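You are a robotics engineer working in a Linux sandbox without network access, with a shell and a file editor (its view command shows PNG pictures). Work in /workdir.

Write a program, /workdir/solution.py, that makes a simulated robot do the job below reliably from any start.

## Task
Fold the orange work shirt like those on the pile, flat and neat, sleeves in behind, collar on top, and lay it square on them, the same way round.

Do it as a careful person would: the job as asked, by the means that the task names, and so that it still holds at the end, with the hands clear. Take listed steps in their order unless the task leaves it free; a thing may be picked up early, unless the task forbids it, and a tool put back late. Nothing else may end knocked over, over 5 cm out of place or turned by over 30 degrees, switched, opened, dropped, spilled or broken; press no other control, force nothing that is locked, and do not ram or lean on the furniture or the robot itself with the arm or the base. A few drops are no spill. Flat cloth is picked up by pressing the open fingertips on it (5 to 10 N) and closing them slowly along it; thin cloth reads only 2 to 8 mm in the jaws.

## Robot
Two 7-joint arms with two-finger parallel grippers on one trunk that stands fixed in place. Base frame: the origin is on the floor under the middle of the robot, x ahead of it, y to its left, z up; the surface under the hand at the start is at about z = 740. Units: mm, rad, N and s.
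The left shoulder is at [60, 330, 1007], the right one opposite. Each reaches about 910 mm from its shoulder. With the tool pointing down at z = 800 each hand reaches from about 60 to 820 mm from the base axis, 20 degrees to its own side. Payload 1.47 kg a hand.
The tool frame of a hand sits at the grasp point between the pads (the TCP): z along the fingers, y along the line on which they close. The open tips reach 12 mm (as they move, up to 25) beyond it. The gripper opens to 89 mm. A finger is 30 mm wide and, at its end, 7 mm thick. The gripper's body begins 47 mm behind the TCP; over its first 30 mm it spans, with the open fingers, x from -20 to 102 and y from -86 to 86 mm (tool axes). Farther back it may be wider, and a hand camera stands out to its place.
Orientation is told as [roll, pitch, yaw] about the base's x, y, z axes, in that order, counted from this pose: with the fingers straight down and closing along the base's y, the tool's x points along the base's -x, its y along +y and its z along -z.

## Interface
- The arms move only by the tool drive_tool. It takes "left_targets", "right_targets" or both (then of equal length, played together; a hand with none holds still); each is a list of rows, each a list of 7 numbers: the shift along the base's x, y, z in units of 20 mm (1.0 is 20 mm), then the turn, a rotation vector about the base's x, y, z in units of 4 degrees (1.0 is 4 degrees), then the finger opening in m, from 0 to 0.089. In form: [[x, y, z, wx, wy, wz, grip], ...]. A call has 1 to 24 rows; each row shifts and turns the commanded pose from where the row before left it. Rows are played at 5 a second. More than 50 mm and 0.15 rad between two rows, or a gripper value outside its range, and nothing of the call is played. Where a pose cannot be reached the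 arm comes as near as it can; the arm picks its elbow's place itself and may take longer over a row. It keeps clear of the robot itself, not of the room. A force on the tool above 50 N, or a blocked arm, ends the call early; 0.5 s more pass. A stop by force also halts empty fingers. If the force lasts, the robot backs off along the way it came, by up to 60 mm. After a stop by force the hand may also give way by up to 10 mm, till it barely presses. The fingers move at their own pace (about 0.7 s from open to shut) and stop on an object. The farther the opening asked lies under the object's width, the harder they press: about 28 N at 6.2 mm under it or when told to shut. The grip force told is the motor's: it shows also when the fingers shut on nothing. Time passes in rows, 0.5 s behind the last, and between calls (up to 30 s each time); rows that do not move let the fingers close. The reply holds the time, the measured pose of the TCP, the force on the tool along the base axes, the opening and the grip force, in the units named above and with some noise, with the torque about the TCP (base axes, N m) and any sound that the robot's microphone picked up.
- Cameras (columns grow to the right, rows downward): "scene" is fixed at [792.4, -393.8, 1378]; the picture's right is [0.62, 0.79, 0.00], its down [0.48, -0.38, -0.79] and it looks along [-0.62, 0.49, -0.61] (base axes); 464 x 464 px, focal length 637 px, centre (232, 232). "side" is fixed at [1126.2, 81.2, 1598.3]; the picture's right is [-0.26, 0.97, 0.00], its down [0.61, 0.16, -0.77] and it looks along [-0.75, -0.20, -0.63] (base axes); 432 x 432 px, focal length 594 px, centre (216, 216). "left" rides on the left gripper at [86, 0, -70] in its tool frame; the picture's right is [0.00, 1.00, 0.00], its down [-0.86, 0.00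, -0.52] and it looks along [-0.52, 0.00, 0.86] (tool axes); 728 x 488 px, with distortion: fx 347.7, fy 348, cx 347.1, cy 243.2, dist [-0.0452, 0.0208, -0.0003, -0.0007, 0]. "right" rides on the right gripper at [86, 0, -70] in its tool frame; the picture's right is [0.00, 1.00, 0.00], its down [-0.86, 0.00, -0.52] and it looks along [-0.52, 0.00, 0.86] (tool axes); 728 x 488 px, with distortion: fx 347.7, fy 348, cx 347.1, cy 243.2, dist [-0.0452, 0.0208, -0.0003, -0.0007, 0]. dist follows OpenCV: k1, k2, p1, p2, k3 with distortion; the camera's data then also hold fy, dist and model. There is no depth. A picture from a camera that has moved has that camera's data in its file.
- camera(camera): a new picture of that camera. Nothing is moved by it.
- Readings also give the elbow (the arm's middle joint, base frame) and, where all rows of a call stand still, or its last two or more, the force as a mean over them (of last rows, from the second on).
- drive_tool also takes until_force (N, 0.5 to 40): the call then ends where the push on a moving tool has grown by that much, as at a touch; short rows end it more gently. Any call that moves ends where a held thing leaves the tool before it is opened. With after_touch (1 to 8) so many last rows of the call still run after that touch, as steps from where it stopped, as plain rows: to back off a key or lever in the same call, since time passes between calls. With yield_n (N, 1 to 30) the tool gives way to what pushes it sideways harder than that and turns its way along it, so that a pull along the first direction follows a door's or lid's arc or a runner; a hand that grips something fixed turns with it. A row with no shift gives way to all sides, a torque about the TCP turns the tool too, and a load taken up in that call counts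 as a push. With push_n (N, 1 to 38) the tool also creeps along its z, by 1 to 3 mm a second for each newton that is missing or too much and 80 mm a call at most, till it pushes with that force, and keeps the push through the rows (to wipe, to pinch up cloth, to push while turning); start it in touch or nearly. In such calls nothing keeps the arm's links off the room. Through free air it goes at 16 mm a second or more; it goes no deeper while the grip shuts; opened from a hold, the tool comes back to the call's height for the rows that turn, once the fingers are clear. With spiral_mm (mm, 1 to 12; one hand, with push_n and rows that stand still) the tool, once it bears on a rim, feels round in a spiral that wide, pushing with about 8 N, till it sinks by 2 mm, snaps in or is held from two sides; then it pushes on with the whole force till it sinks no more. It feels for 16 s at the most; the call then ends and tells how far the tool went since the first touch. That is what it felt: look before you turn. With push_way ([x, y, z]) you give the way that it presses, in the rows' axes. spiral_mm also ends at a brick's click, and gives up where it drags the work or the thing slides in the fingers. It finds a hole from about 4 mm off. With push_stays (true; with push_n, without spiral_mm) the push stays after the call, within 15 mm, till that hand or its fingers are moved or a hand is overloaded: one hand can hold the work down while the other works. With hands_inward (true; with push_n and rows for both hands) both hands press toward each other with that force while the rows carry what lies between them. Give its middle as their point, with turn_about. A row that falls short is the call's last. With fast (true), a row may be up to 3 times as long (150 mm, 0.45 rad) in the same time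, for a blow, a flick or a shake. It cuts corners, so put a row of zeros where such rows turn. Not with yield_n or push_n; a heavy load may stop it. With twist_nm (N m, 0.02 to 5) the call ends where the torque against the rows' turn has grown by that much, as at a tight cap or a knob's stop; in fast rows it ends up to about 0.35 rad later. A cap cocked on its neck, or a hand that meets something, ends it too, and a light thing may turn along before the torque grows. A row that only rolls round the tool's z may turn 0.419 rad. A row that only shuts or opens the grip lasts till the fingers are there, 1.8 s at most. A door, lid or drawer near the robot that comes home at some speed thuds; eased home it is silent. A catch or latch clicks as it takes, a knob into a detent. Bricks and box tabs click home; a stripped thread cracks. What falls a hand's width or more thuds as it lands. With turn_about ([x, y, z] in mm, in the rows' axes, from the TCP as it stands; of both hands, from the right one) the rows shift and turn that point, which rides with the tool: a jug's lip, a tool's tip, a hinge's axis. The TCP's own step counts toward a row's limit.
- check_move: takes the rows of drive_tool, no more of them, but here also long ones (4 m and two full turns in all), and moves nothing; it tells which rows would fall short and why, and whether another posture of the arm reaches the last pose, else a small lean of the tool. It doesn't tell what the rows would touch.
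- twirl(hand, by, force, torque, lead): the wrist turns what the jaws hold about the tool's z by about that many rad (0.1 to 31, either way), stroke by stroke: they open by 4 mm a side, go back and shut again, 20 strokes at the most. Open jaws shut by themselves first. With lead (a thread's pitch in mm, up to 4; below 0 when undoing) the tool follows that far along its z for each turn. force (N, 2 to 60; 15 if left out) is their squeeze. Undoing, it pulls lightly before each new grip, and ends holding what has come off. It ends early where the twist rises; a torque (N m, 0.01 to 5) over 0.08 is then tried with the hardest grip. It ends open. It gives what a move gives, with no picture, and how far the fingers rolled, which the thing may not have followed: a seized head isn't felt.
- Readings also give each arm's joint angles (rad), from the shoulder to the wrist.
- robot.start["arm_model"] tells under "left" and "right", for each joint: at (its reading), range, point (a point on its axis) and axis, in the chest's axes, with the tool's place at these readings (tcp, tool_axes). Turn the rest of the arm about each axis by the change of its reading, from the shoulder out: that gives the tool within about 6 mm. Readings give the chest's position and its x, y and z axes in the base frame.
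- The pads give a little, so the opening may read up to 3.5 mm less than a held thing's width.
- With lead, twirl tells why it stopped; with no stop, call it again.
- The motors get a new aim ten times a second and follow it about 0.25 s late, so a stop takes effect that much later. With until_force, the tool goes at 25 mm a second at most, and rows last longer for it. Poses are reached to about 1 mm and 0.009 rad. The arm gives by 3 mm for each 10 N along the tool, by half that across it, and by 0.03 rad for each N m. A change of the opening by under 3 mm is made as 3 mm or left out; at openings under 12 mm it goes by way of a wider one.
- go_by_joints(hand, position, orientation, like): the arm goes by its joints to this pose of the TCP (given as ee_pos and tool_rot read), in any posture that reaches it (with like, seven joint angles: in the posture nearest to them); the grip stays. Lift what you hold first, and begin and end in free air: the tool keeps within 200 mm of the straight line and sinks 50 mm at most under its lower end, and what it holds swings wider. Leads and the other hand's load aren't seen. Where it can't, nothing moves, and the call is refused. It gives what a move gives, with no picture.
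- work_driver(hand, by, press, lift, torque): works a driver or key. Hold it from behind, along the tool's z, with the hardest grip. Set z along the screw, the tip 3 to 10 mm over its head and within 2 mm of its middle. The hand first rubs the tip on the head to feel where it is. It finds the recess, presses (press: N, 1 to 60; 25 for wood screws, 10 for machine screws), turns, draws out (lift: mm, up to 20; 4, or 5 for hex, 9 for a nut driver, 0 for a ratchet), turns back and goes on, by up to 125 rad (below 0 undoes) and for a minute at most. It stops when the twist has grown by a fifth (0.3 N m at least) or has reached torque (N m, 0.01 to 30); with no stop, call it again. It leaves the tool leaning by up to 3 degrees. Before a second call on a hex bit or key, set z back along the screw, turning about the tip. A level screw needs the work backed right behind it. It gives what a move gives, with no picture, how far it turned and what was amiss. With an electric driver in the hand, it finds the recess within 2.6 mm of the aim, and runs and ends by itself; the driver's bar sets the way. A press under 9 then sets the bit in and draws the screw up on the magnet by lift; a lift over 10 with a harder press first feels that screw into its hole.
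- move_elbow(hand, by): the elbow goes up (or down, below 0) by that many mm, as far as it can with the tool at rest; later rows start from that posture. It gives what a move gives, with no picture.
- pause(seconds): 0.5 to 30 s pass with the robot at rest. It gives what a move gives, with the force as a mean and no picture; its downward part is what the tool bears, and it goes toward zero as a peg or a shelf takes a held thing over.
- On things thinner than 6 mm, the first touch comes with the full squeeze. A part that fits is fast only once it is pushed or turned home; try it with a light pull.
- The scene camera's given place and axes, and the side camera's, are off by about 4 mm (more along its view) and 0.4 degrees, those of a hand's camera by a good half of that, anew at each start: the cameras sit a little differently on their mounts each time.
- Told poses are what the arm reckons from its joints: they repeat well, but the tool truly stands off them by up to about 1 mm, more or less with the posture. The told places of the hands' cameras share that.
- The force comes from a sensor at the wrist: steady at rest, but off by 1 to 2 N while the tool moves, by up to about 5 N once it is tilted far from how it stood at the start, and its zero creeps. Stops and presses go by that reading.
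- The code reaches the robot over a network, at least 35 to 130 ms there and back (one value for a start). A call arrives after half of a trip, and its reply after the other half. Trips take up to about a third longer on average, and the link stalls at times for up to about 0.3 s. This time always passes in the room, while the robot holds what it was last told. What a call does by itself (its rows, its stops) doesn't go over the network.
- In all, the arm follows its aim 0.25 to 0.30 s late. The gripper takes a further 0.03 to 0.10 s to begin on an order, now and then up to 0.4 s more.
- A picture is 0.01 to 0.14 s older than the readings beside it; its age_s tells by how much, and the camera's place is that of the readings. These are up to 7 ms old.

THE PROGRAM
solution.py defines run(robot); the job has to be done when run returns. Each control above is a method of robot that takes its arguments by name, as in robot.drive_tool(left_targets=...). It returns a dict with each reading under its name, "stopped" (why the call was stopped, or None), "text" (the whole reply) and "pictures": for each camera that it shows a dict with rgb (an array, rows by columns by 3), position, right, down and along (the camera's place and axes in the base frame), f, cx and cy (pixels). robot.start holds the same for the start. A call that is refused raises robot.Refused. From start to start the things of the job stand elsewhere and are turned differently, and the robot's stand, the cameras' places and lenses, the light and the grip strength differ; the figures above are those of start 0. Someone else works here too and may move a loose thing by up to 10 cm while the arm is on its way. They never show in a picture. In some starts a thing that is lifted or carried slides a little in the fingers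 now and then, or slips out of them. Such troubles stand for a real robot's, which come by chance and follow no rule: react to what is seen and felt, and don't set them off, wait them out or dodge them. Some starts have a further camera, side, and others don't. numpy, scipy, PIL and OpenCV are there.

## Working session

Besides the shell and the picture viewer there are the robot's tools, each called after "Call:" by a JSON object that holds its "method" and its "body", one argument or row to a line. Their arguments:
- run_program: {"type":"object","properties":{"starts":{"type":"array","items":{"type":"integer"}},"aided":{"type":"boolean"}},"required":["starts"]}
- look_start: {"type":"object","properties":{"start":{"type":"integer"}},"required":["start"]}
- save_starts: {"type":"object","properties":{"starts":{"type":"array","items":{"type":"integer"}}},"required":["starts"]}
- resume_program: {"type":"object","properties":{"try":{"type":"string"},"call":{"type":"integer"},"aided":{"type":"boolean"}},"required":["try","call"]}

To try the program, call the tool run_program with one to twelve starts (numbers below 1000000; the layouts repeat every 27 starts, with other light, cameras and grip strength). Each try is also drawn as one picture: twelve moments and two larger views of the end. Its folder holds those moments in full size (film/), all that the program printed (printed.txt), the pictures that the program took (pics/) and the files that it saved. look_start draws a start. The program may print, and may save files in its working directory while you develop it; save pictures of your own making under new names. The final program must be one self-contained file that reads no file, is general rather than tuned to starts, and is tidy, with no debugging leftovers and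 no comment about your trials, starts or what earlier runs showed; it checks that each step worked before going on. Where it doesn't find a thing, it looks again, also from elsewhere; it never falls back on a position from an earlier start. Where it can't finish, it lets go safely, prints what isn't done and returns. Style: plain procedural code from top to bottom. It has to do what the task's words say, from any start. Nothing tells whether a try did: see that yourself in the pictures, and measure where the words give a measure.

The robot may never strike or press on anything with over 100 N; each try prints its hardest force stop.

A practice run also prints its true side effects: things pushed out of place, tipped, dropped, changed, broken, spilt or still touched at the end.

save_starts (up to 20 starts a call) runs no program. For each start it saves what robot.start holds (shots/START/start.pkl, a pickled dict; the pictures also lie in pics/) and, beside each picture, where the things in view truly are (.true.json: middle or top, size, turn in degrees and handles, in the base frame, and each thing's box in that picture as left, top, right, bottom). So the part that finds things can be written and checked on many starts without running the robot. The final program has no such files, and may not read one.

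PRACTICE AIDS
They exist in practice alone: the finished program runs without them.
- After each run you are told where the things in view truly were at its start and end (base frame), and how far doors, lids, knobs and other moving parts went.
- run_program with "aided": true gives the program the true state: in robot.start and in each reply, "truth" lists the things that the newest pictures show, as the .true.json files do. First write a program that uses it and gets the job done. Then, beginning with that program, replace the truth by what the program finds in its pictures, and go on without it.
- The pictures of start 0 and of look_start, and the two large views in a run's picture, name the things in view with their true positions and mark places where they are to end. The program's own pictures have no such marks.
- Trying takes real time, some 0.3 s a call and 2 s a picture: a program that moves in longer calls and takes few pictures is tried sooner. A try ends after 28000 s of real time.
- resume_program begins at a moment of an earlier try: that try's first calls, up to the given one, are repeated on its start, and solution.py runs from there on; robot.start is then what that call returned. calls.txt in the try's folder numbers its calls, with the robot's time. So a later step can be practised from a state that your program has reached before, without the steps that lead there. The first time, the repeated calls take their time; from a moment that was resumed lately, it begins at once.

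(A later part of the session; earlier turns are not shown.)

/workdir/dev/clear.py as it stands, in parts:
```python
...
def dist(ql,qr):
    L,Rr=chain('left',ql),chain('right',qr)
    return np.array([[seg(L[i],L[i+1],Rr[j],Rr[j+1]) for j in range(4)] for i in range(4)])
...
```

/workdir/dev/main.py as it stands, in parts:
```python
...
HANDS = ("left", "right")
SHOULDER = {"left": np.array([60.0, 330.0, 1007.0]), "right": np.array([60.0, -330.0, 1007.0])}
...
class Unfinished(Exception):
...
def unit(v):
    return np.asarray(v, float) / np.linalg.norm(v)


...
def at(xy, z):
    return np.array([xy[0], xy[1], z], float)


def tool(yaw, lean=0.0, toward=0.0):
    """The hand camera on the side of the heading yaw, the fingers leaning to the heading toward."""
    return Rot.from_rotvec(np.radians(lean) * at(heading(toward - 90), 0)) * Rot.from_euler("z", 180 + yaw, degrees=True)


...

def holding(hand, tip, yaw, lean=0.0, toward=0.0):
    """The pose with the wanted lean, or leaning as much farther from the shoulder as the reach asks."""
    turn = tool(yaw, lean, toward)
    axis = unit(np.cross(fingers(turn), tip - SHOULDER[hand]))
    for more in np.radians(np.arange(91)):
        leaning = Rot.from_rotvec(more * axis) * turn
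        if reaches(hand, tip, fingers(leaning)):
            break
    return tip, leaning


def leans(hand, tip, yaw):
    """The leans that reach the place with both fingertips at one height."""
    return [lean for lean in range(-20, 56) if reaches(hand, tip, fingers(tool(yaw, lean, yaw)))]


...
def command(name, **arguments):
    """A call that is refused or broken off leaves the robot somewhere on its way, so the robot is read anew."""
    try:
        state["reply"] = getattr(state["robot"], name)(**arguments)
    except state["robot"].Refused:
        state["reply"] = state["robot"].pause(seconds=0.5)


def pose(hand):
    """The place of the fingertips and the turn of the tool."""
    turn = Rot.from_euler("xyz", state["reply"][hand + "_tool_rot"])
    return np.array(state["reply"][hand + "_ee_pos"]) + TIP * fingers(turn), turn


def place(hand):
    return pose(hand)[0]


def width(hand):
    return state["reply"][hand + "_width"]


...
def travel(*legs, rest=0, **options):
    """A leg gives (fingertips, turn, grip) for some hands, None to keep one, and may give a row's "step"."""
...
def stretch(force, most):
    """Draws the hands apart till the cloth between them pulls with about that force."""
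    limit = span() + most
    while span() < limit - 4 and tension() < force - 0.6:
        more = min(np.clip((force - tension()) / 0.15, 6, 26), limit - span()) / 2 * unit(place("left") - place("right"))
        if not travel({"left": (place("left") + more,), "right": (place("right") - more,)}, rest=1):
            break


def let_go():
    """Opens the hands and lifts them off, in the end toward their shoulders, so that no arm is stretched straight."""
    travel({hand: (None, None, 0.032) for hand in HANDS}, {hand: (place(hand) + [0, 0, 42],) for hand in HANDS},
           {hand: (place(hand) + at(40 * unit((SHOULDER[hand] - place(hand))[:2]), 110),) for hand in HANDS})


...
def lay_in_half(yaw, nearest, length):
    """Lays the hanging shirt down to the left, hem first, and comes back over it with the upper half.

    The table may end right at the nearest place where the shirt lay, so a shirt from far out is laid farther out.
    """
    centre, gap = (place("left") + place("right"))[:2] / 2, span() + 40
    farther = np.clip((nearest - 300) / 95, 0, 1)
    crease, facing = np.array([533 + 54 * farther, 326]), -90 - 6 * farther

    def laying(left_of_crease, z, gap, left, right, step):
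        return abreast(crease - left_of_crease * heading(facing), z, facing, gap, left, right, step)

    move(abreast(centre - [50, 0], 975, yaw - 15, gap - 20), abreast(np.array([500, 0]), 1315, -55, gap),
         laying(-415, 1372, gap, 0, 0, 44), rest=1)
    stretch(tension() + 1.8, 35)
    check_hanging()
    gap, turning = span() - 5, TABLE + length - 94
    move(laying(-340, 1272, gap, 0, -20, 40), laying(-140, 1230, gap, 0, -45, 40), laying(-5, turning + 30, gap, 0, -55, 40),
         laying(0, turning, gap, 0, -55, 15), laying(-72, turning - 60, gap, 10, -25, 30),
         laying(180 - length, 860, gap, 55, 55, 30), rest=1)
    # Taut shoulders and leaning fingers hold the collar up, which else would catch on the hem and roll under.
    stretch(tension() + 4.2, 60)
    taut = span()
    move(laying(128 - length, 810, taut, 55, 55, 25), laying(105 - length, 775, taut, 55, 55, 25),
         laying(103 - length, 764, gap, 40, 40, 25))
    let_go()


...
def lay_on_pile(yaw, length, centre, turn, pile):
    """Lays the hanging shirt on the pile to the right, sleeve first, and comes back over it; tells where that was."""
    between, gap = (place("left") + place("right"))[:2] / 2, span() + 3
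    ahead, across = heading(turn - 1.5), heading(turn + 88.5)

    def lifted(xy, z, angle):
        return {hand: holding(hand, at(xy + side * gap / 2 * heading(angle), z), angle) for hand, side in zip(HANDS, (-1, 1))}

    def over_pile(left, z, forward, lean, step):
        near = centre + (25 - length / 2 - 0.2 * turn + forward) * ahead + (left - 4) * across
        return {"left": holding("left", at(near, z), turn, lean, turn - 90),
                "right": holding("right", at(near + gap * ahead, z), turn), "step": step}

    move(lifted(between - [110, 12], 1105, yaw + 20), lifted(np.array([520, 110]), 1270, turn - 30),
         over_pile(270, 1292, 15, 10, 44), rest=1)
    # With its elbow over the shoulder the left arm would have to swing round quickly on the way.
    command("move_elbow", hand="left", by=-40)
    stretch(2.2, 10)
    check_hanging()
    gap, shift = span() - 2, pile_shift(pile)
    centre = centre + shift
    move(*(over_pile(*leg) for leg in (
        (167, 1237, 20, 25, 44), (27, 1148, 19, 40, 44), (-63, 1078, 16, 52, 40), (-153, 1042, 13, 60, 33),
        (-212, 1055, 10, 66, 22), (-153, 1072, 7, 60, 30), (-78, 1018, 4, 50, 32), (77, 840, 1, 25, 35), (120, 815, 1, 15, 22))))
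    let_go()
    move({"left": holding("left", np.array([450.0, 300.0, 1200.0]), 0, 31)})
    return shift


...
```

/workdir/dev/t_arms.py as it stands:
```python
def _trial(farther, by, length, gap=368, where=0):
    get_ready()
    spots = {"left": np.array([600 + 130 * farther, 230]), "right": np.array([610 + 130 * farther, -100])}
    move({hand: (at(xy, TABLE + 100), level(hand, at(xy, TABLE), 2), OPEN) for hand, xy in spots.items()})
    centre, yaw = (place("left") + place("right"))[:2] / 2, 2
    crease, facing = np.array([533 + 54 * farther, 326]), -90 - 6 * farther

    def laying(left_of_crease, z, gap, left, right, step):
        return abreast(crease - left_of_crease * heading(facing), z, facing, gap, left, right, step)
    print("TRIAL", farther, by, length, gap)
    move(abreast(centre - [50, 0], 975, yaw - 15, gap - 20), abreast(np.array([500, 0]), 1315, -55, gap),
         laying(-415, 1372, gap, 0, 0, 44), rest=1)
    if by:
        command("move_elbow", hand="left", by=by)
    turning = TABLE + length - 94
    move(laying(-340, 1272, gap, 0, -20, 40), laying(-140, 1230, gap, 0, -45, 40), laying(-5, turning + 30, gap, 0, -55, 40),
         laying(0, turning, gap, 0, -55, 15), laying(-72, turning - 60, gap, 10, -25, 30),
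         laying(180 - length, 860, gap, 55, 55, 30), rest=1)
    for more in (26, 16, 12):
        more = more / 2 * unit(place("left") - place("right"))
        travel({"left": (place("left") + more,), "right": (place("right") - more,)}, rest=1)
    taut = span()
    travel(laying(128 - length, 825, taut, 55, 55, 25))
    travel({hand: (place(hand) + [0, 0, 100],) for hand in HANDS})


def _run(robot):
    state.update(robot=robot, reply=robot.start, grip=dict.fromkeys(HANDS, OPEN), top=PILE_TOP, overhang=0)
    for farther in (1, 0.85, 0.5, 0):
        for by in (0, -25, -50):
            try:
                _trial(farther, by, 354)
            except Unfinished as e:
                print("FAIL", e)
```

```bash
cd /workdir && python3 - <<'E'
import re,sys
sys.path.insert(0,'dev')
from clear import *
for l in open('runs/048_start143/log.txt'):
    if l.startswith('TRIAL'): print(l.strip()); continue
    J=re.findall(r'J([-\d.,]+)',l); P=re.findall(r'[lr](\[[-\d, ]+\]) F',l)
    if len(J)==2 and ' g0' not in l:
        ql,qr=[np.array(j.split(','),float) for j in J]
        print('  ',l.split()[0],l.split()[1],l.split()[2],P[0],J[0],'|',J[1],'clear %.0f'%dist(ql,qr).min(),'STOP' if 'STOP' in l else '')
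E
```

```text
   #3 d12 t=11.3/9 [709, 232, 899] 0.2,0.7,-0.0,1.3,0.0,1.1,0.2 | 0.3,0.8,0.0,1.1,-0.1,1.1,0.3 clear 334 
   #4 d1 t=12.3/10 [729, 230, 862] 0.2,0.8,-0.0,1.1,0.0,1.2,0.2 | 0.3,1.0,0.0,0.8,-0.1,1.3,0.3 clear 324 
TRIAL 1 0 354 368
   #5 d12 t=15.6/14 [659, 143, 1246] 0.2,0.2,0.1,1.1,-0.1,1.3,-0.4 | 0.5,-0.1,0.1,1.3,0.0,1.8,1.3 clear 324 
   #6 d11 t=18.4/17 [707, -92, 1378] 0.4,0.5,0.3,0.9,-0.3,0.4,-1.0 | 0.5,-0.1,0.2,0.9,0.0,1.9,2.4 clear 222 
   #7 d12 t=21.4/19 [747, 208, 1195] 0.0,0.5,0.3,1.0,-0.1,1.2,-1.4 | 0.6,0.1,0.3,1.7,0.6,0.7,2.3 clear 146 
   #8 d12 t=24.7/23 [761, 254, 976] -0.1,0.8,0.3,0.9,-0.1,1.3,-1.6 | 1.0,0.5,0.0,1.6,0.4,0.6,2.4 clear 171 
   #9 d9 t=27.7/26 [753, 154, 875] -0.4,1.2,0.8,0.9,0.2,1.2,-1.7 | 1.2,0.9,-0.2,1.0,-0.1,1.6,2.8 clear 179 
   #10 d2 t=29.1/27 [765, 152, 875] -0.3,1.3,0.9,0.8,0.1,1.3,-1.7 | 1.2,0.9,-0.2,1.0,-0.1,1.6,2.9 clear 143 
   #11 d2 t=30.5/29 [773, 151, 875] -0.3,1.4,1.1,0.6,-0.1,1.3,-1.6 | 1.3,0.9,-0.2,1.0,-0.1,1.6,2.9 clear 105 
   #12 d2 t=31.4/30 [773, 151, 875] -0.3,1.4,1.1,0.6,-0.1,1.3,-1.6 | 1.3,0.8,-0.2,1.0,-0.1,1.6,2.9 clear 111 
   #13 d3 t=32.8/31 [770, 100, 840] -0.4,1.4,1.1,0.9,-0.1,1.0,-1.6 | 1.2,1.0,-0.2,0.9,-0.1,1.8,2.9 clear 168 
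   #14 d3 t=34.0/33 [770, 100, 940] -0.4,1.3,1.1,0.9,-0.1,1.1,-1.5 | 1.2,1.0,-0.2,0.6,-0.1,2.1,2.8 clear 165 
   #17 d12 t=44.4/42 [709, 233, 900] 0.2,0.7,-0.1,1.3,0.0,1.1,0.2 | 0.3,0.8,0.0,1.1,-0.1,1.2,0.3 clear 384 
   #18 d1 t=45.3/43 [730, 229, 869] 0.2,0.8,-0.1,1.1,0.0,1.2,0.2 | 0.3,1.0,0.0,0.8,-0.1,1.3,0.3 clear 369 
TRIAL 1 -25 354 368
   #19 d12 t=49.3/49 [659, 145, 1239] 0.2,0.2,0.1,1.1,-0.1,1.3,-0.4 | 0.5,-0.1,0.1,1.3,0.0,1.8,1.3 clear 324 
   #20 d11 t=52.4/52 [706, -93, 1379] 0.4,0.5,0.3,0.9,-0.3,0.4,-1.0 | 0.5,-0.1,0.2,0.9,0.0,1.9,2.4 clear 222 
   #21 m0 t=53.9/53 [707, -92, 1377] 0.1,0.7,1.1,0.8,-1.0,0.6,-0.7 | 0.5,-0.1,0.2,0.9,0.0,1.9,2.4 clear 229 
   #22 d12 t=57.0/56 [745, 207, 1195] -0.4,0.6,1.1,1.0,-0.7,1.3,-1.2 | 0.6,0.1,0.4,1.7,0.6,0.7,2.3 clear 148 
   #23 d12 t=60.2/60 [761, 254, 977] -0.4,1.0,1.0,0.9,-0.7,1.4,-1.3 | 1.0,0.5,0.1,1.6,0.4,0.6,2.4 clear 171 
   #24 d9 t=62.6/62 [753, 155, 874] -0.5,1.4,1.3,0.9,-0.3,1.2,-1.5 | 1.2,0.9,-0.2,1.0,-0.1,1.6,2.8 clear 186 
   #25 d2 t=64.1/64 [766, 152, 874] -0.4,1.4,1.3,0.8,-0.3,1.3,-1.5 | 1.2,0.9,-0.2,1.0,-0.1,1.6,2.9 clear 160 
   #26 d2 t=65.1/65 [773, 152, 873] -0.3,1.5,1.3,0.6,-0.3,1.3,-1.6 | 1.2,0.9,-0.2,1.0,-0.1,1.6,2.9 clear 132 
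   #27 d2 t=66.0/66 [775, 152, 874] -0.3,1.5,1.3,0.6,-0.3,1.4,-1.6 | 1.3,0.8,-0.2,1.1,-0.1,1.6,2.9 clear 116 
   #28 d3 t=67.3/68 [770, 99, 840] -0.4,1.5,1.3,0.9,-0.4,1.1,-1.5 | 1.2,1.0,-0.2,0.9,-0.1,1.8,2.9 clear 161 
   #29 d3 t=69.4/70 [770, 99, 939] -0.4,1.4,1.3,0.9,-0.3,1.2,-1.4 | 1.2,1.0,-0.2,0.5,-0.1,2.1,2.8 clear 170 
   #32 d12 t=81.0/81 [708, 231, 900] 0.2,0.7,-0.1,1.3,0.0,1.1,0.2 | 0.3,0.8,0.0,1.1,-0.1,1.2,0.3 clear 384 
   #33 d1 t=83.0/83 [730, 230, 864] 0.2,0.8,-0.1,1.1,0.0,1.2,0.2 | 0.3,1.0,0.0,0.8,-0.1,1.3,0.3 clear 369 
TRIAL 1 -50 354 368
   #34 d12 t=86.8/87 [659, 144, 1244] 0.2,0.2,0.1,1.1,-0.1,1.3,-0.4 | 0.5,-0.1,0.1,1.3,0.0,1.8,1.3 clear 324 
   #35 d11 t=90.5/92 [706, -93, 1378] 0.4,0.5,0.3,0.9,-0.3,0.4,-1.0 | 0.5,-0.1,0.2,0.9,0.0,1.9,2.4 clear 222 
   #36 m0 t=92.5/94 [708, -93, 1378] 0.0,0.9,1.5,0.8,-1.5,0.8,-0.6 | 0.5,-0.1,0.2,0.9,0.0,1.9,2.4 clear 273 
   #37 d12 t=96.5/98 [746, 208, 1196] -0.5,0.9,1.6,0.9,-1.2,1.5,-1.1 | 0.6,0.1,0.3,1.7,0.6,0.7,2.3 clear 195 
   #38 d12 t=100.3/102 [761, 253, 976] -0.4,1.2,1.5,0.9,-1.2,1.6,-1.2 | 1.0,0.5,0.1,1.6,0.4,0.6,2.4 clear 151 
   #39 d9 t=103.6/104 [753, 154, 875] -0.5,1.7,1.8,0.9,-0.9,1.4,-1.3 | 1.2,0.9,-0.2,0.9,-0.1,1.6,2.8 clear 177 
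   #40 d2 t=104.7/106 [765, 152, 875] -0.4,1.6,1.8,0.7,-0.8,1.4,-1.4 | 1.2,0.9,-0.2,1.0,-0.1,1.6,2.9 clear 160 
   #41 d2 t=105.7/107 [773, 152, 874] -0.3,1.6,1.8,0.5,-0.8,1.5,-1.5 | 1.2,0.9,-0.2,1.0,-0.1,1.6,2.9 clear 133 
   #42 d2 t=106.5/107 [776, 152, 875] -0.2,1.6,1.7,0.4,-0.8,1.5,-1.5 | 1.3,0.9,-0.2,1.0,-0.1,1.6,2.9 clear 72 
   #43 d3 t=107.8/108 [770, 99, 840] -0.4,1.7,1.7,0.9,-0.9,1.2,-1.3 | 1.2,1.0,-0.2,0.9,-0.1,1.8,2.9 clear 156 
   #44 d3 t=109.0/110 [770, 100, 940] -0.4,1.6,1.7,0.8,-0.8,1.3,-1.2 | 1.2,1.0,-0.2,0.6,-0.1,2.1,2.8 clear 176 
   #47 d12 t=119.7/120 [690, 232, 900] 0.2,0.6,-0.1,1.4,0.0,1.1,0.2 | 0.3,0.8,0.0,1.1,-0.0,1.2,0.3 clear 384 
   #48 d1 t=120.7/121 [710, 230, 865] 0.2,0.8,-0.1,1.2,0.0,1.1,0.2 | 0.3,1.0,0.0,0.8,-0.0,1.3,0.3 clear 364 
TRIAL 0.85 0 354 368
   #49 d12 t=124.5/126 [649, 135, 1269] 0.2,0.2,0.1,1.1,-0.1,1.3,-0.5 | 0.5,-0.1,0.1,1.3,0.0,1.9,1.4 clear 332 
   #50 d10 t=128.0/130 [706, -91, 1377] 0.4,0.5,0.3,0.9,-0.2,0.5,-1.0 | 0.5,-0.1,0.2,0.9,0.0,1.9,2.3 clear 222 
   #51 d12 t=131.2/134 [741, 212, 1194] 0.0,0.4,0.2,1.0,-0.1,1.2,-1.4 | 0.6,0.1,0.4,1.7,0.6,0.7,2.3 clear 151 
   #52 d12 t=134.4/136 [754, 255, 977] -0.1,0.8,0.2,0.9,-0.0,1.3,-1.5 | 1.0,0.4,0.1,1.7,0.4,0.6,2.4 clear 160 
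   #53 d9 t=137.2/139 [748, 158, 874] -0.4,1.2,0.8,0.9,0.2,1.2,-1.7 | 1.2,0.9,-0.2,0.9,-0.1,1.7,2.8 clear 169 
   #54 d2 t=138.6/140 [761, 155, 874] -0.3,1.3,0.9,0.8,0.1,1.3,-1.7 | 1.2,0.9,-0.2,1.0,-0.1,1.7,2.9 clear 153 
   #55 d2 t=140.0/142 [769, 155, 874] -0.3,1.5,1.2,0.6,-0.2,1.4,-1.6 | 1.2,0.9,-0.2,1.0,-0.1,1.6,2.9 clear 133 
   #56 d2 t=140.9/143 [769, 155, 874] -0.3,1.5,1.2,0.6,-0.2,1.4,-1.6 | 1.3,0.9,-0.2,1.0,-0.1,1.6,2.9 clear 100 
   #57 d3 t=142.3/144 [765, 102, 840] -0.4,1.4,1.2,0.9,-0.2,1.1,-1.5 | 1.2,1.0,-0.2,0.9,-0.1,1.8,2.9 clear 165 
   #58 d3 t=143.6/146 [765, 102, 940] -0.4,1.3,1.2,0.9,-0.2,1.2,-1.4 | 1.2,1.0,-0.2,0.6,-0.1,2.1,2.8 clear 161 
   #61 d12 t=154.1/157 [691, 232, 900] 0.2,0.6,-0.1,1.4,0.0,1.1,0.2 | 0.3,0.8,0.0,1.1,-0.0,1.2,0.3 clear 384 
   #62 d1 t=155.2/158 [710, 230, 864] 0.2,0.8,-0.1,1.2,0.0,1.1,0.2 | 0.3,1.0,0.0,0.9,-0.0,1.3,0.3 clear 369 
TRIAL 0.85 -25 354 368
   #63 d12 t=159.0/163 [650, 135, 1269] 0.2,0.2,0.1,1.1,-0.1,1.3,-0.5 | 0.5,-0.1,0.1,1.3,0.0,1.9,1.4 clear 332 
   #64 d10 t=162.5/166 [705, -90, 1378] 0.4,0.5,0.3,0.9,-0.3,0.5,-1.0 | 0.5,-0.1,0.2,0.9,0.0,1.9,2.4 clear 222 
   #65 m0 t=164.1/168 [706, -90, 1379] 0.1,0.7,1.1,0.8,-1.0,0.6,-0.7 | 0.5,-0.1,0.2,0.9,0.0,1.9,2.4 clear 229 
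   #66 d12 t=167.9/173 [740, 209, 1195] -0.4,0.7,1.1,1.0,-0.7,1.3,-1.2 | 0.6,0.1,0.3,1.7,0.6,0.7,2.3 clear 165 
   #67 d12 t=171.8/176 [754, 258, 975] -0.4,1.0,1.0,0.9,-0.7,1.4,-1.3 | 1.0,0.4,0.1,1.7,0.4,0.6,2.4 clear 176 
   #68 d9 t=174.2/179 [748, 156, 875] -0.5,1.4,1.3,0.9,-0.3,1.2,-1.5 | 1.2,0.9,-0.2,0.9,-0.1,1.7,2.8 clear 179 
   #69 d2 t=175.6/181 [761, 155, 875] -0.4,1.4,1.3,0.7,-0.3,1.3,-1.5 | 1.2,0.9,-0.2,1.0,-0.1,1.7,2.9 clear 174 
   #70 d2 t=176.7/182 [769, 155, 875] -0.3,1.5,1.3,0.5,-0.3,1.4,-1.6 | 1.2,0.9,-0.2,1.0,-0.1,1.6,2.9 clear 134 
   #71 d2 t=177.7/183 [769, 154, 875] -0.3,1.5,1.3,0.5,-0.3,1.4,-1.6 | 1.3,0.9,-0.2,1.0,-0.1,1.6,2.9 clear 99 
   #72 d3 t=179.2/185 [765, 102, 840] -0.4,1.5,1.3,0.9,-0.4,1.1,-1.5 | 1.2,1.0,-0.2,0.9,-0.1,1.8,2.9 clear 161 
   #73 d3 t=181.2/187 [766, 103, 939] -0.4,1.4,1.3,0.9,-0.3,1.2,-1.4 | 1.2,1.0,-0.2,0.7,-0.1,2.1,2.8 clear 168 
   #76 d12 t=191.9/197 [691, 231, 899] 0.2,0.6,-0.1,1.4,0.0,1.1,0.2 | 0.3,0.8,0.0,1.1,-0.0,1.2,0.3 clear 384 
   #77 d1 t=193.7/198 [710, 230, 866] 0.2,0.8,-0.1,1.2,0.0,1.1,0.2 | 0.3,1.0,0.0,0.9,-0.0,1.3,0.3 clear 369 
TRIAL 0.85 -50 354 368
   #78 d12 t=196.9/201 [650, 135, 1269] 0.2,0.2,0.1,1.1,-0.1,1.3,-0.5 | 0.5,-0.1,0.1,1.3,0.0,1.9,1.4 clear 332 
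   #79 d10 t=199.6/205 [706, -91, 1378] 0.4,0.5,0.3,0.9,-0.3,0.5,-1.0 | 0.5,-0.1,0.2,0.9,0.0,1.9,2.3 clear 222 
   #80 m0 t=201.6/207 [706, -91, 1378] 0.0,0.9,1.6,0.8,-1.6,0.8,-0.6 | 0.5,-0.1,0.2,0.9,0.0,1.9,2.3 clear 255 
   #81 d12 t=204.8/210 [741, 212, 1194] -0.5,0.9,1.7,1.0,-1.3,1.5,-1.1 | 0.6,0.1,0.3,1.7,0.6,0.7,2.3 clear 180 
   #82 d12 t=208.7/213 [754, 255, 976] -0.4,1.2,1.6,0.8,-1.2,1.6,-1.2 | 1.0,0.4,0.1,1.7,0.4,0.6,2.4 clear 159 
   #83 d9 t=211.1/217 [748, 158, 874] -0.5,1.7,1.8,0.9,-0.9,1.4,-1.3 | 1.2,0.9,-0.2,0.9,-0.1,1.7,2.8 clear 186 
   #84 d2 t=212.2/218 [761, 156, 874] -0.4,1.7,1.8,0.7,-0.9,1.4,-1.4 | 1.2,0.9,-0.2,1.0,-0.1,1.7,2.9 clear 171 
   #85 d2 t=213.3/220 [769, 156, 876] -0.3,1.6,1.8,0.6,-0.8,1.5,-1.4 | 1.2,0.9,-0.2,1.0,-0.1,1.6,2.9 clear 131 
   #86 d2 t=214.5/221 [771, 156, 874] -0.2,1.6,1.8,0.4,-0.8,1.5,-1.5 | 1.3,0.9,-0.2,1.0,-0.1,1.6,2.9 clear 73 
   #87 d3 t=215.9/223 [766, 102, 840] -0.4,1.7,1.8,0.8,-1.0,1.2,-1.3 | 1.2,1.0,-0.2,0.9,-0.1,1.8,2.9 clear 164 
   #88 d3 t=217.2/224 [766, 101, 939] -0.4,1.6,1.8,0.8,-0.9,1.3,-1.2 | 1.2,1.0,-0.2,0.6,-0.1,2.1,2.8 clear 175 
   #91 d12 t=228.9/238 [665, 230, 867] 0.2,0.6,-0.1,1.5,0.0,1.0,0.2 | 0.3,0.8,0.1,1.2,-0.1,1.1,0.4 clear 349 
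TRIAL 0.5 0 354 368
   #92 d12 t=232.8/242 [640, 135, 1266] 0.3,0.2,0.1,1.1,-0.1,1.3,-0.5 | 0.4,-0.1,0.1,1.3,0.0,1.9,1.4 clear 311 
   #93 d10 t=236.3/246 [702, -86, 1379] 0.4,0.5,0.2,0.9,-0.2,0.5,-0.9 | 0.4,-0.1,0.2,0.9,0.0,2.0,2.3 clear 266 
   #94 d12 t=240.2/249 [727, 217, 1196] 0.0,0.4,0.2,1.0,-0.1,1.3,-1.4 | 0.6,0.0,0.4,1.8,0.6,0.7,2.2 clear 160 
   #95 d12 t=244.0/253 [739, 263, 977] -0.1,0.8,0.2,0.9,-0.0,1.4,-1.5 | 1.0,0.4,0.1,1.7,0.4,0.6,2.4 clear 160 
   #96 d10 t=247.8/256 [735, 162, 874] -0.4,1.1,0.6,1.1,0.4,1.2,-1.8 | 1.2,0.9,-0.2,0.9,-0.2,1.7,2.8 clear 178 
   #97 d2 t=249.2/258 [748, 162, 874] -0.4,1.2,0.9,1.0,0.2,1.2,-1.7 | 1.2,0.9,-0.2,1.0,-0.2,1.7,2.8 clear 179 
   #98 d2 t=250.3/259 [756, 161, 874] -0.4,1.3,0.9,0.9,0.1,1.2,-1.7 | 1.3,0.9,-0.2,1.0,-0.2,1.7,2.9 clear 145 
   #99 d2 t=251.3/260 [762, 161, 874] -0.4,1.3,0.9,0.8,0.1,1.3,-1.6 | 1.3,0.9,-0.2,1.0,-0.2,1.7,2.9 clear 145 
   #100 d3 t=253.7/262 [760, 110, 840] -0.4,1.4,1.0,0.9,-0.0,1.1,-1.6 | 1.2,1.0,-0.2,0.9,-0.1,1.9,2.8 clear 174 
   #101 d3 t=255.7/264 [760, 110, 939] -0.4,1.2,1.1,0.9,-0.1,1.2,-1.5 | 1.2,1.0,-0.2,0.6,-0.1,2.2,2.8 clear 171 
   #103 p0 t=259.9/268 [450, 250, 1300] 0.3,-0.5,0.0,1.7,-0.1,1.4,0.3 | 1.2,1.0,-0.2,0.6,-0.1,2.2,2.8 clear 189 
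   #105 d12 t=267.4/275 [664, 230, 864] 0.2,0.6,-0.1,1.5,0.0,1.0,0.2 | 0.3,0.7,0.1,1.3,-0.0,1.1,0.3 clear 345 
TRIAL 0.5 -25 354 368
   #106 d12 t=271.4/280 [640, 135, 1269] 0.2,0.2,0.1,1.1,-0.1,1.3,-0.5 | 0.4,-0.1,0.1,1.3,0.0,1.9,1.4 clear 358 
   #107 d10 t=274.8/284 [702, -84, 1381] 0.4,0.5,0.3,0.9,-0.2,0.5,-0.9 | 0.4,-0.1,0.2,0.9,0.1,1.9,2.3 clear 223 
   #108 m0 t=276.4/285 [703, -84, 1380] 0.1,0.7,1.1,0.8,-1.0,0.7,-0.6 | 0.4,-0.1,0.2,0.9,0.1,1.9,2.3 clear 230 
   #109 d12 t=279.5/288 [726, 216, 1196] -0.4,0.6,1.2,1.0,-0.7,1.4,-1.2 | 0.6,0.0,0.4,1.8,0.6,0.7,2.2 clear 159 
   #110 d12 t=282.7/292 [740, 263, 977] -0.4,1.0,1.0,0.9,-0.7,1.5,-1.3 | 1.0,0.4,0.1,1.7,0.4,0.6,2.4 clear 176 
   #111 d10 t=285.5/294 [736, 163, 874] -0.6,1.4,1.3,1.1,-0.4,1.2,-1.5 | 1.2,0.9,-0.2,0.9,-0.2,1.7,2.8 clear 199 
   #112 d2 t=286.6/295 [748, 162, 874] -0.5,1.4,1.3,0.9,-0.3,1.2,-1.5 | 1.2,0.9,-0.2,1.0,-0.1,1.7,2.8 clear 197 
   #113 d2 t=287.6/296 [756, 161, 874] -0.5,1.4,1.3,0.8,-0.3,1.3,-1.5 | 1.3,0.9,-0.2,1.0,-0.1,1.7,2.9 clear 156 
   #114 d2 t=288.7/297 [763, 161, 874] -0.4,1.5,1.3,0.7,-0.3,1.3,-1.5 | 1.3,0.9,-0.2,1.0,-0.1,1.7,2.9 clear 134 
   #115 d3 t=290.1/299 [759, 110, 839] -0.4,1.5,1.3,0.9,-0.4,1.1,-1.5 | 1.2,1.0,-0.2,0.9,-0.1,1.9,2.8 clear 170 
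   #116 d3 t=292.2/301 [759, 110, 940] -0.4,1.4,1.4,0.9,-0.3,1.2,-1.4 | 1.2,1.0,-0.2,0.6,-0.1,2.2,2.8 clear 172 
   #119 d12 t=303.4/313 [665, 230, 865] 0.2,0.6,-0.1,1.5,0.0,1.0,0.2 | 0.3,0.7,0.1,1.3,-0.0,1.1,0.3 clear 345 
TRIAL 0.5 -50 354 368
   #120 d12 t=306.4/316 [641, 135, 1268] 0.2,0.2,0.1,1.1,-0.1,1.3,-0.5 | 0.4,-0.1,0.1,1.3,0.0,1.9,1.4 clear 358 
   #121 d10 t=309.1/319 [701, -86, 1380] 0.4,0.5,0.3,0.9,-0.2,0.5,-0.9 | 0.4,-0.1,0.2,0.9,0.1,1.9,2.3 clear 223 
   #122 m0 t=311.2/321 [702, -84, 1379] -0.0,0.9,1.6,0.8,-1.5,0.9,-0.6 | 0.4,-0.1,0.2,0.9,0.1,1.9,2.3 clear 256 
   #123 d12 t=315.0/324 [726, 214, 1196] -0.5,0.9,1.7,0.9,-1.2,1.6,-1.1 | 0.6,0.0,0.4,1.8,0.6,0.7,2.2 clear 188 
   #124 d12 t=318.9/329 [739, 264, 976] -0.5,1.2,1.6,0.9,-1.2,1.7,-1.2 | 1.0,0.4,0.1,1.7,0.4,0.6,2.4 clear 178 
   #125 d10 t=321.6/331 [736, 163, 875] -0.6,1.7,1.8,1.0,-0.9,1.3,-1.3 | 1.2,0.9,-0.2,0.9,-0.2,1.7,2.8 clear 214 
   #126 d2 t=322.6/332 [748, 162, 875] -0.5,1.7,1.8,0.9,-0.9,1.4,-1.3 | 1.2,0.9,-0.2,1.0,-0.2,1.7,2.9 clear 197 
   #127 d2 t=323.7/333 [756, 162, 874] -0.5,1.7,1.8,0.8,-0.8,1.4,-1.3 | 1.3,0.9,-0.2,1.0,-0.2,1.7,2.9 clear 162 
   #128 d2 t=324.7/335 [762, 162, 874] -0.4,1.6,1.8,0.7,-0.8,1.4,-1.4 | 1.3,0.9,-0.2,1.0,-0.2,1.7,2.9 clear 138 
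   #129 d3 t=326.0/336 [759, 109, 840] -0.4,1.7,1.8,0.9,-0.9,1.2,-1.3 | 1.2,1.0,-0.2,0.9,-0.1,1.9,2.8 clear 170 
   #130 d3 t=327.2/337 [759, 109, 939] -0.4,1.6,1.8,0.9,-0.8,1.3,-1.2 | 1.2,1.0,-0.2,0.6,-0.1,2.2,2.8 clear 182 
   #133 d12 t=337.9/347 [600, 230, 865] 0.2,0.4,-0.1,1.9,0.0,0.9,0.2 | 0.3,0.5,0.1,1.6,-0.0,1.0,0.4 clear 373 
TRIAL 0 0 354 368
   #134 d12 t=340.9/349 [632, 124, 1298] 0.3,0.2,0.1,1.1,-0.0,1.3,-0.5 | 0.4,-0.1,0.2,1.2,0.0,2.0,1.5 clear 298 
   #135 d9 t=344.2/352 [697, -76, 1380] 0.4,0.5,0.2,0.9,-0.2,0.5,-0.9 | 0.4,-0.1,0.3,0.9,0.1,2.0,2.2 clear 252 
   #136 d12 t=347.2/354 [707, 226, 1196] 0.0,0.4,0.2,1.0,-0.1,1.3,-1.4 | 0.5,-0.0,0.4,1.8,0.7,0.7,2.2 clear 185 
   #137 d12 t=350.4/358 [717, 272, 977] -0.0,0.7,0.1,1.0,0.1,1.4,-1.5 | 0.9,0.3,0.2,1.8,0.4,0.6,2.3 clear 167 
   #138 d10 t=353.0/361 [716, 174, 874] -0.3,0.9,0.5,1.3,0.7,1.1,-1.9 | 1.2,0.9,-0.1,0.9,-0.2,1.8,2.8 clear 146 
   #139 d2 t=354.1/363 [729, 173, 874] -0.3,1.0,0.5,1.2,0.6,1.1,-1.9 | 1.2,0.9,-0.1,1.0,-0.2,1.8,2.9 clear 151 
   #140 d2 t=355.1/364 [738, 173, 874] -0.3,1.0,0.5,1.1,0.6,1.2,-1.9 | 1.3,0.9,-0.1,1.0,-0.2,1.7,2.9 clear 116 
   #141 d2 t=356.4/366 [744, 173, 874] -0.4,1.1,0.6,1.1,0.5,1.1,-1.8 | 1.3,0.8,-0.1,1.1,-0.2,1.7,2.9 clear 144 
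   #142 d3 t=357.8/367 [744, 120, 838] -0.3,1.1,0.6,1.1,0.5,1.1,-1.8 | 1.2,1.0,-0.1,0.9,-0.2,2.0,2.8 clear 136 
   #143 d3 t=360.4/370 [745, 121, 938] -0.4,1.1,0.9,1.1,0.2,1.1,-1.6 | 1.2,1.0,-0.1,0.6,-0.2,2.2,2.8 clear 161 
   #146 d12 t=372.4/385 [600, 230, 866] 0.2,0.4,-0.1,1.9,0.0,0.9,0.2 | 0.3,0.5,0.1,1.6,-0.0,1.0,0.4 clear 373 
TRIAL 0 -25 354 368
   #147 d12 t=375.6/390 [631, 124, 1297] 0.3,0.2,0.1,1.1,-0.0,1.3,-0.5 | 0.4,-0.1,0.2,1.2,0.0,2.0,1.5 clear 298 
   #148 d9 t=378.9/393 [697, -76, 1380] 0.4,0.5,0.2,0.9,-0.2,0.5,-0.9 | 0.4,-0.1,0.2,0.9,0.1,2.0,2.2 clear 260 
   #149 m0 t=380.5/394 [698, -76, 1380] 0.0,0.6,1.0,0.9,-0.9,0.7,-0.6 | 0.4,-0.1,0.2,0.9,0.1,2.0,2.2 clear 268 
   #150 d12 t=384.4/399 [706, 225, 1196] -0.4,0.6,1.1,1.0,-0.7,1.4,-1.2 | 0.5,-0.0,0.4,1.8,0.7,0.8,2.2 clear 189 
   #151 d12 t=388.2/404 [717, 274, 976] -0.5,0.9,1.0,1.0,-0.6,1.5,-1.2 | 0.9,0.3,0.1,1.8,0.4,0.5,2.3 clear 233 
   #152 d10 t=390.9/407 [717, 173, 875] -0.7,1.4,1.3,1.3,-0.3,1.0,-1.4 | 1.2,0.9,-0.1,0.9,-0.2,1.8,2.8 clear 214 
   #153 d2 t=391.9/408 [730, 172, 874] -0.7,1.4,1.3,1.2,-0.3,1.1,-1.4 | 1.3,0.9,-0.1,1.0,-0.2,1.8,2.8 clear 175 
   #154 d2 t=393.0/409 [738, 172, 874] -0.6,1.4,1.3,1.1,-0.3,1.1,-1.5 | 1.3,0.9,-0.1,1.0,-0.2,1.8,2.9 clear 160 
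   #155 d2 t=394.0/411 [744, 173, 874] -0.6,1.4,1.3,1.1,-0.3,1.1,-1.5 | 1.3,0.9,-0.1,1.0,-0.2,1.7,2.9 clear 154 
   #156 d3 t=395.2/412 [744, 121, 840] -0.5,1.4,1.3,1.1,-0.3,1.0,-1.5 | 1.2,1.0,-0.1,1.0,-0.2,1.9,2.8 clear 172 
   #157 d3 t=396.5/414 [744, 120, 940] -0.5,1.3,1.3,1.1,-0.3,1.1,-1.3 | 1.2,1.0,-0.1,0.7,-0.2,2.2,2.8 clear 180 
   #160 d12 t=406.8/424 [600, 229, 866] 0.2,0.4,-0.1,1.9,0.0,0.9,0.2 | 0.3,0.5,0.1,1.6,-0.1,1.0,0.4 clear 382 
TRIAL 0 -50 354 368
   #161 d12 t=410.7/428 [632, 126, 1296] 0.3,0.2,0.1,1.1,-0.0,1.3,-0.5 | 0.4,-0.1,0.2,1.2,0.0,2.0,1.5 clear 298 
   #162 d9 t=413.9/432 [697, -77, 1381] 0.4,0.5,0.2,0.9,-0.2,0.5,-0.9 | 0.4,-0.1,0.3,0.9,0.1,2.0,2.2 clear 252 
   #163 m0 t=416.0/435 [697, -77, 1381] -0.0,0.8,1.6,0.8,-1.5,0.9,-0.6 | 0.4,-0.1,0.3,0.9,0.1,2.0,2.2 clear 232 
   #164 d12 t=419.1/439 [707, 225, 1196] -0.5,0.9,1.7,0.9,-1.1,1.7,-1.0 | 0.5,-0.0,0.4,1.8,0.7,0.8,2.2 clear 214 
   #165 d12 t=422.3/443 [716, 273, 977] -0.5,1.2,1.5,1.0,-1.1,1.7,-1.1 | 0.9,0.3,0.1,1.8,0.4,0.5,2.3 clear 198 
   #166 d10 t=424.9/446 [718, 173, 874] -0.7,1.7,1.7,1.3,-0.9,1.2,-1.2 | 1.2,0.9,-0.1,0.9,-0.2,1.8,2.8 clear 216 
   #167 d2 t=425.9/448 [730, 172, 875] -0.7,1.7,1.7,1.2,-0.9,1.3,-1.2 | 1.2,0.9,-0.1,1.0,-0.2,1.8,2.8 clear 229 
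   #168 d2 t=427.0/449 [738, 172, 874] -0.6,1.7,1.7,1.1,-0.9,1.3,-1.2 | 1.3,0.9,-0.1,1.0,-0.2,1.7,2.9 clear 154 
   #169 d2 t=428.0/451 [744, 173, 874] -0.6,1.7,1.7,1.1,-0.9,1.3,-1.2 | 1.3,0.9,-0.1,1.0,-0.2,1.7,2.9 clear 154 
   #170 d3 t=429.3/452 [745, 122, 839] -0.5,1.8,1.7,1.0,-0.9,1.2,-1.2 | 1.2,1.0,-0.1,0.9,-0.2,1.9,2.8 clear 183 
   #171 d3 t=430.8/454 [744, 120, 939] -0.5,1.6,1.8,1.0,-0.9,1.3,-1.1 | 1.2,1.0,-0.1,0.6,-0.2,2.2,2.8 clear 195 
```

```bash
cd /workdir && python3 - <<'E'
p='dev/main.py'; s=open(p).read()
def rep(old,new):
    global s
    assert s.count(old)==1,old; s=s.replace(old,new)
rep('''def holding(hand, tip, yaw, lean=0.0, toward=0.0):
    """The pose with the wanted lean, or leaning as much farther from the shoulder as the reach asks."""
    turn = tool(yaw, lean, toward)
    axis =''','''def in_reach(hand, tip, turn):
    """The pose, leaning as much farther from the shoulder as the reach asks."""
    axis =''')
rep('''    return tip, leaning

''','''    return tip, leaning


def holding(hand, tip, yaw, lean=0.0, toward=0.0):
    return in_reach(hand, tip, tool(yaw, lean, toward))

''')
rep('''def width(hand):''','''def shifted(hand, by):
    tip, turn = pose(hand)
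    return in_reach(hand, tip + by, turn)


def width(hand):''')
rep('''        if not travel({"left": (place("left") + more,), "right": (place("right") - more,)}, rest=1):''',
    '''        if not travel({"left": shifted("left", more), "right": shifted("right", -more)}, rest=1):''')
rep('''    """Opens the hands and lifts them off, in the end toward their shoulders, so that no arm is stretched straight."""
    travel({hand: (None, None, 0.032) for hand in HANDS}, {hand: (place(hand) + [0, 0, 42],) for hand in HANDS},
           {hand: (place(hand) + at(40 * unit((SHOULDER[hand] - place(hand))[:2]), 110),) for hand in HANDS})
''','''    travel({hand: (None, None, 0.032) for hand in HANDS}, {hand: shifted(hand, [0, 0, 110]) for hand in HANDS})
''')
rep('''         laying(-415, 1372, gap, 0, 0, 44), rest=1)
''','''         laying(-415, 1372, gap, 0, 0, 44), rest=1)
    command("move_elbow", hand="left", by=-25)      # swung outward, the left arm leaves room for the right wrist
''')
rep('''    # With its elbow over the shoulder the left arm would have to swing round quickly on the way.
    command("move_elbow", hand="left", by=-40)
''','''    command("move_elbow", hand="left", by=-40)      # from over the shoulder it would have to swing round too quickly
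''')
open(p,'w').write(s)
t=open('dev/t_arms.py').read()
t=t.replace('''travel({"left": (place("left") + more,), "right": (place("right") - more,)}, rest=1)''','''travel({"left": shifted("left", more), "right": shifted("right", -more)}, rest=1)''')
t=t.replace('''{hand: (place(hand) + [0, 0, 100],) for hand in HANDS}''','''{hand: shifted(hand, [0, 0, 100]) for hand in HANDS}''')
t=t.replace('''    for farther in (1, 0.85, 0.5, 0):
        for by in (0, -25, -50):
            try:
                _trial(farther, by, 354)''','''    for farther in (1, 0.85, 0.5, 0):
        for length, gap in ((346, 380), (362, 380), (354, 395)):
            try:
                _trial(farther, -25, length, gap)''')
open('dev/t_arms.py','w').write(t)
E
cat dev/main.py dev/wrap.py dev/t_arms.py > solution.py
```

```text
(no output)
```

Call:
{"method": "run_program", "body": {
  "starts": [143],
  "aided": true
}}

```text
start 143: the program ran to its end; ended at 441 s after 180 calls; force stops 0; side effects: none; picture: runs/049_start143/film.png
truly, at the start (base frame, mm): orange work shirt middle [544.0, 87.0, 759.0], its own corners (two of the hem, then the upper outer ends) [[520.0, 336.0, 742.0], [418.0, -99.0, 745.0], [590.0, -106.0, 741.0], [607.0, 277.0, 741.0]], the middle of its top edge [644.0, 43.0, 742.0], 37% lying open
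truly, at the end (base frame, mm): orange work shirt middle [544.0, 87.0, 759.0], its own corners (two of the hem, then the upper outer ends) [[520.0, 336.0, 742.0], [418.0, -99.0, 745.0], [590.0, -106.0, 741.0], [607.0, 277.0, 741.0]], the middle of its top edge [644.0, 43.0, 742.0], 37% lying open
TRIAL 1 -25 346 380
TRIAL 1 -25 362 380
TRIAL 1 -25 354 395
TRIAL 0.85 -25 346 380
TRIAL 0.85 -25 362 380
TRIAL 0.85 -25 354 395
TRIAL 0.5 -25 346 380
TRIAL 0.5 -25 362 380
TRIAL 0.5 -25 354 395
TRIAL 0 -25 346 380
TRIAL 0 -25 362 380
TRIAL 0 -25 354 395
```

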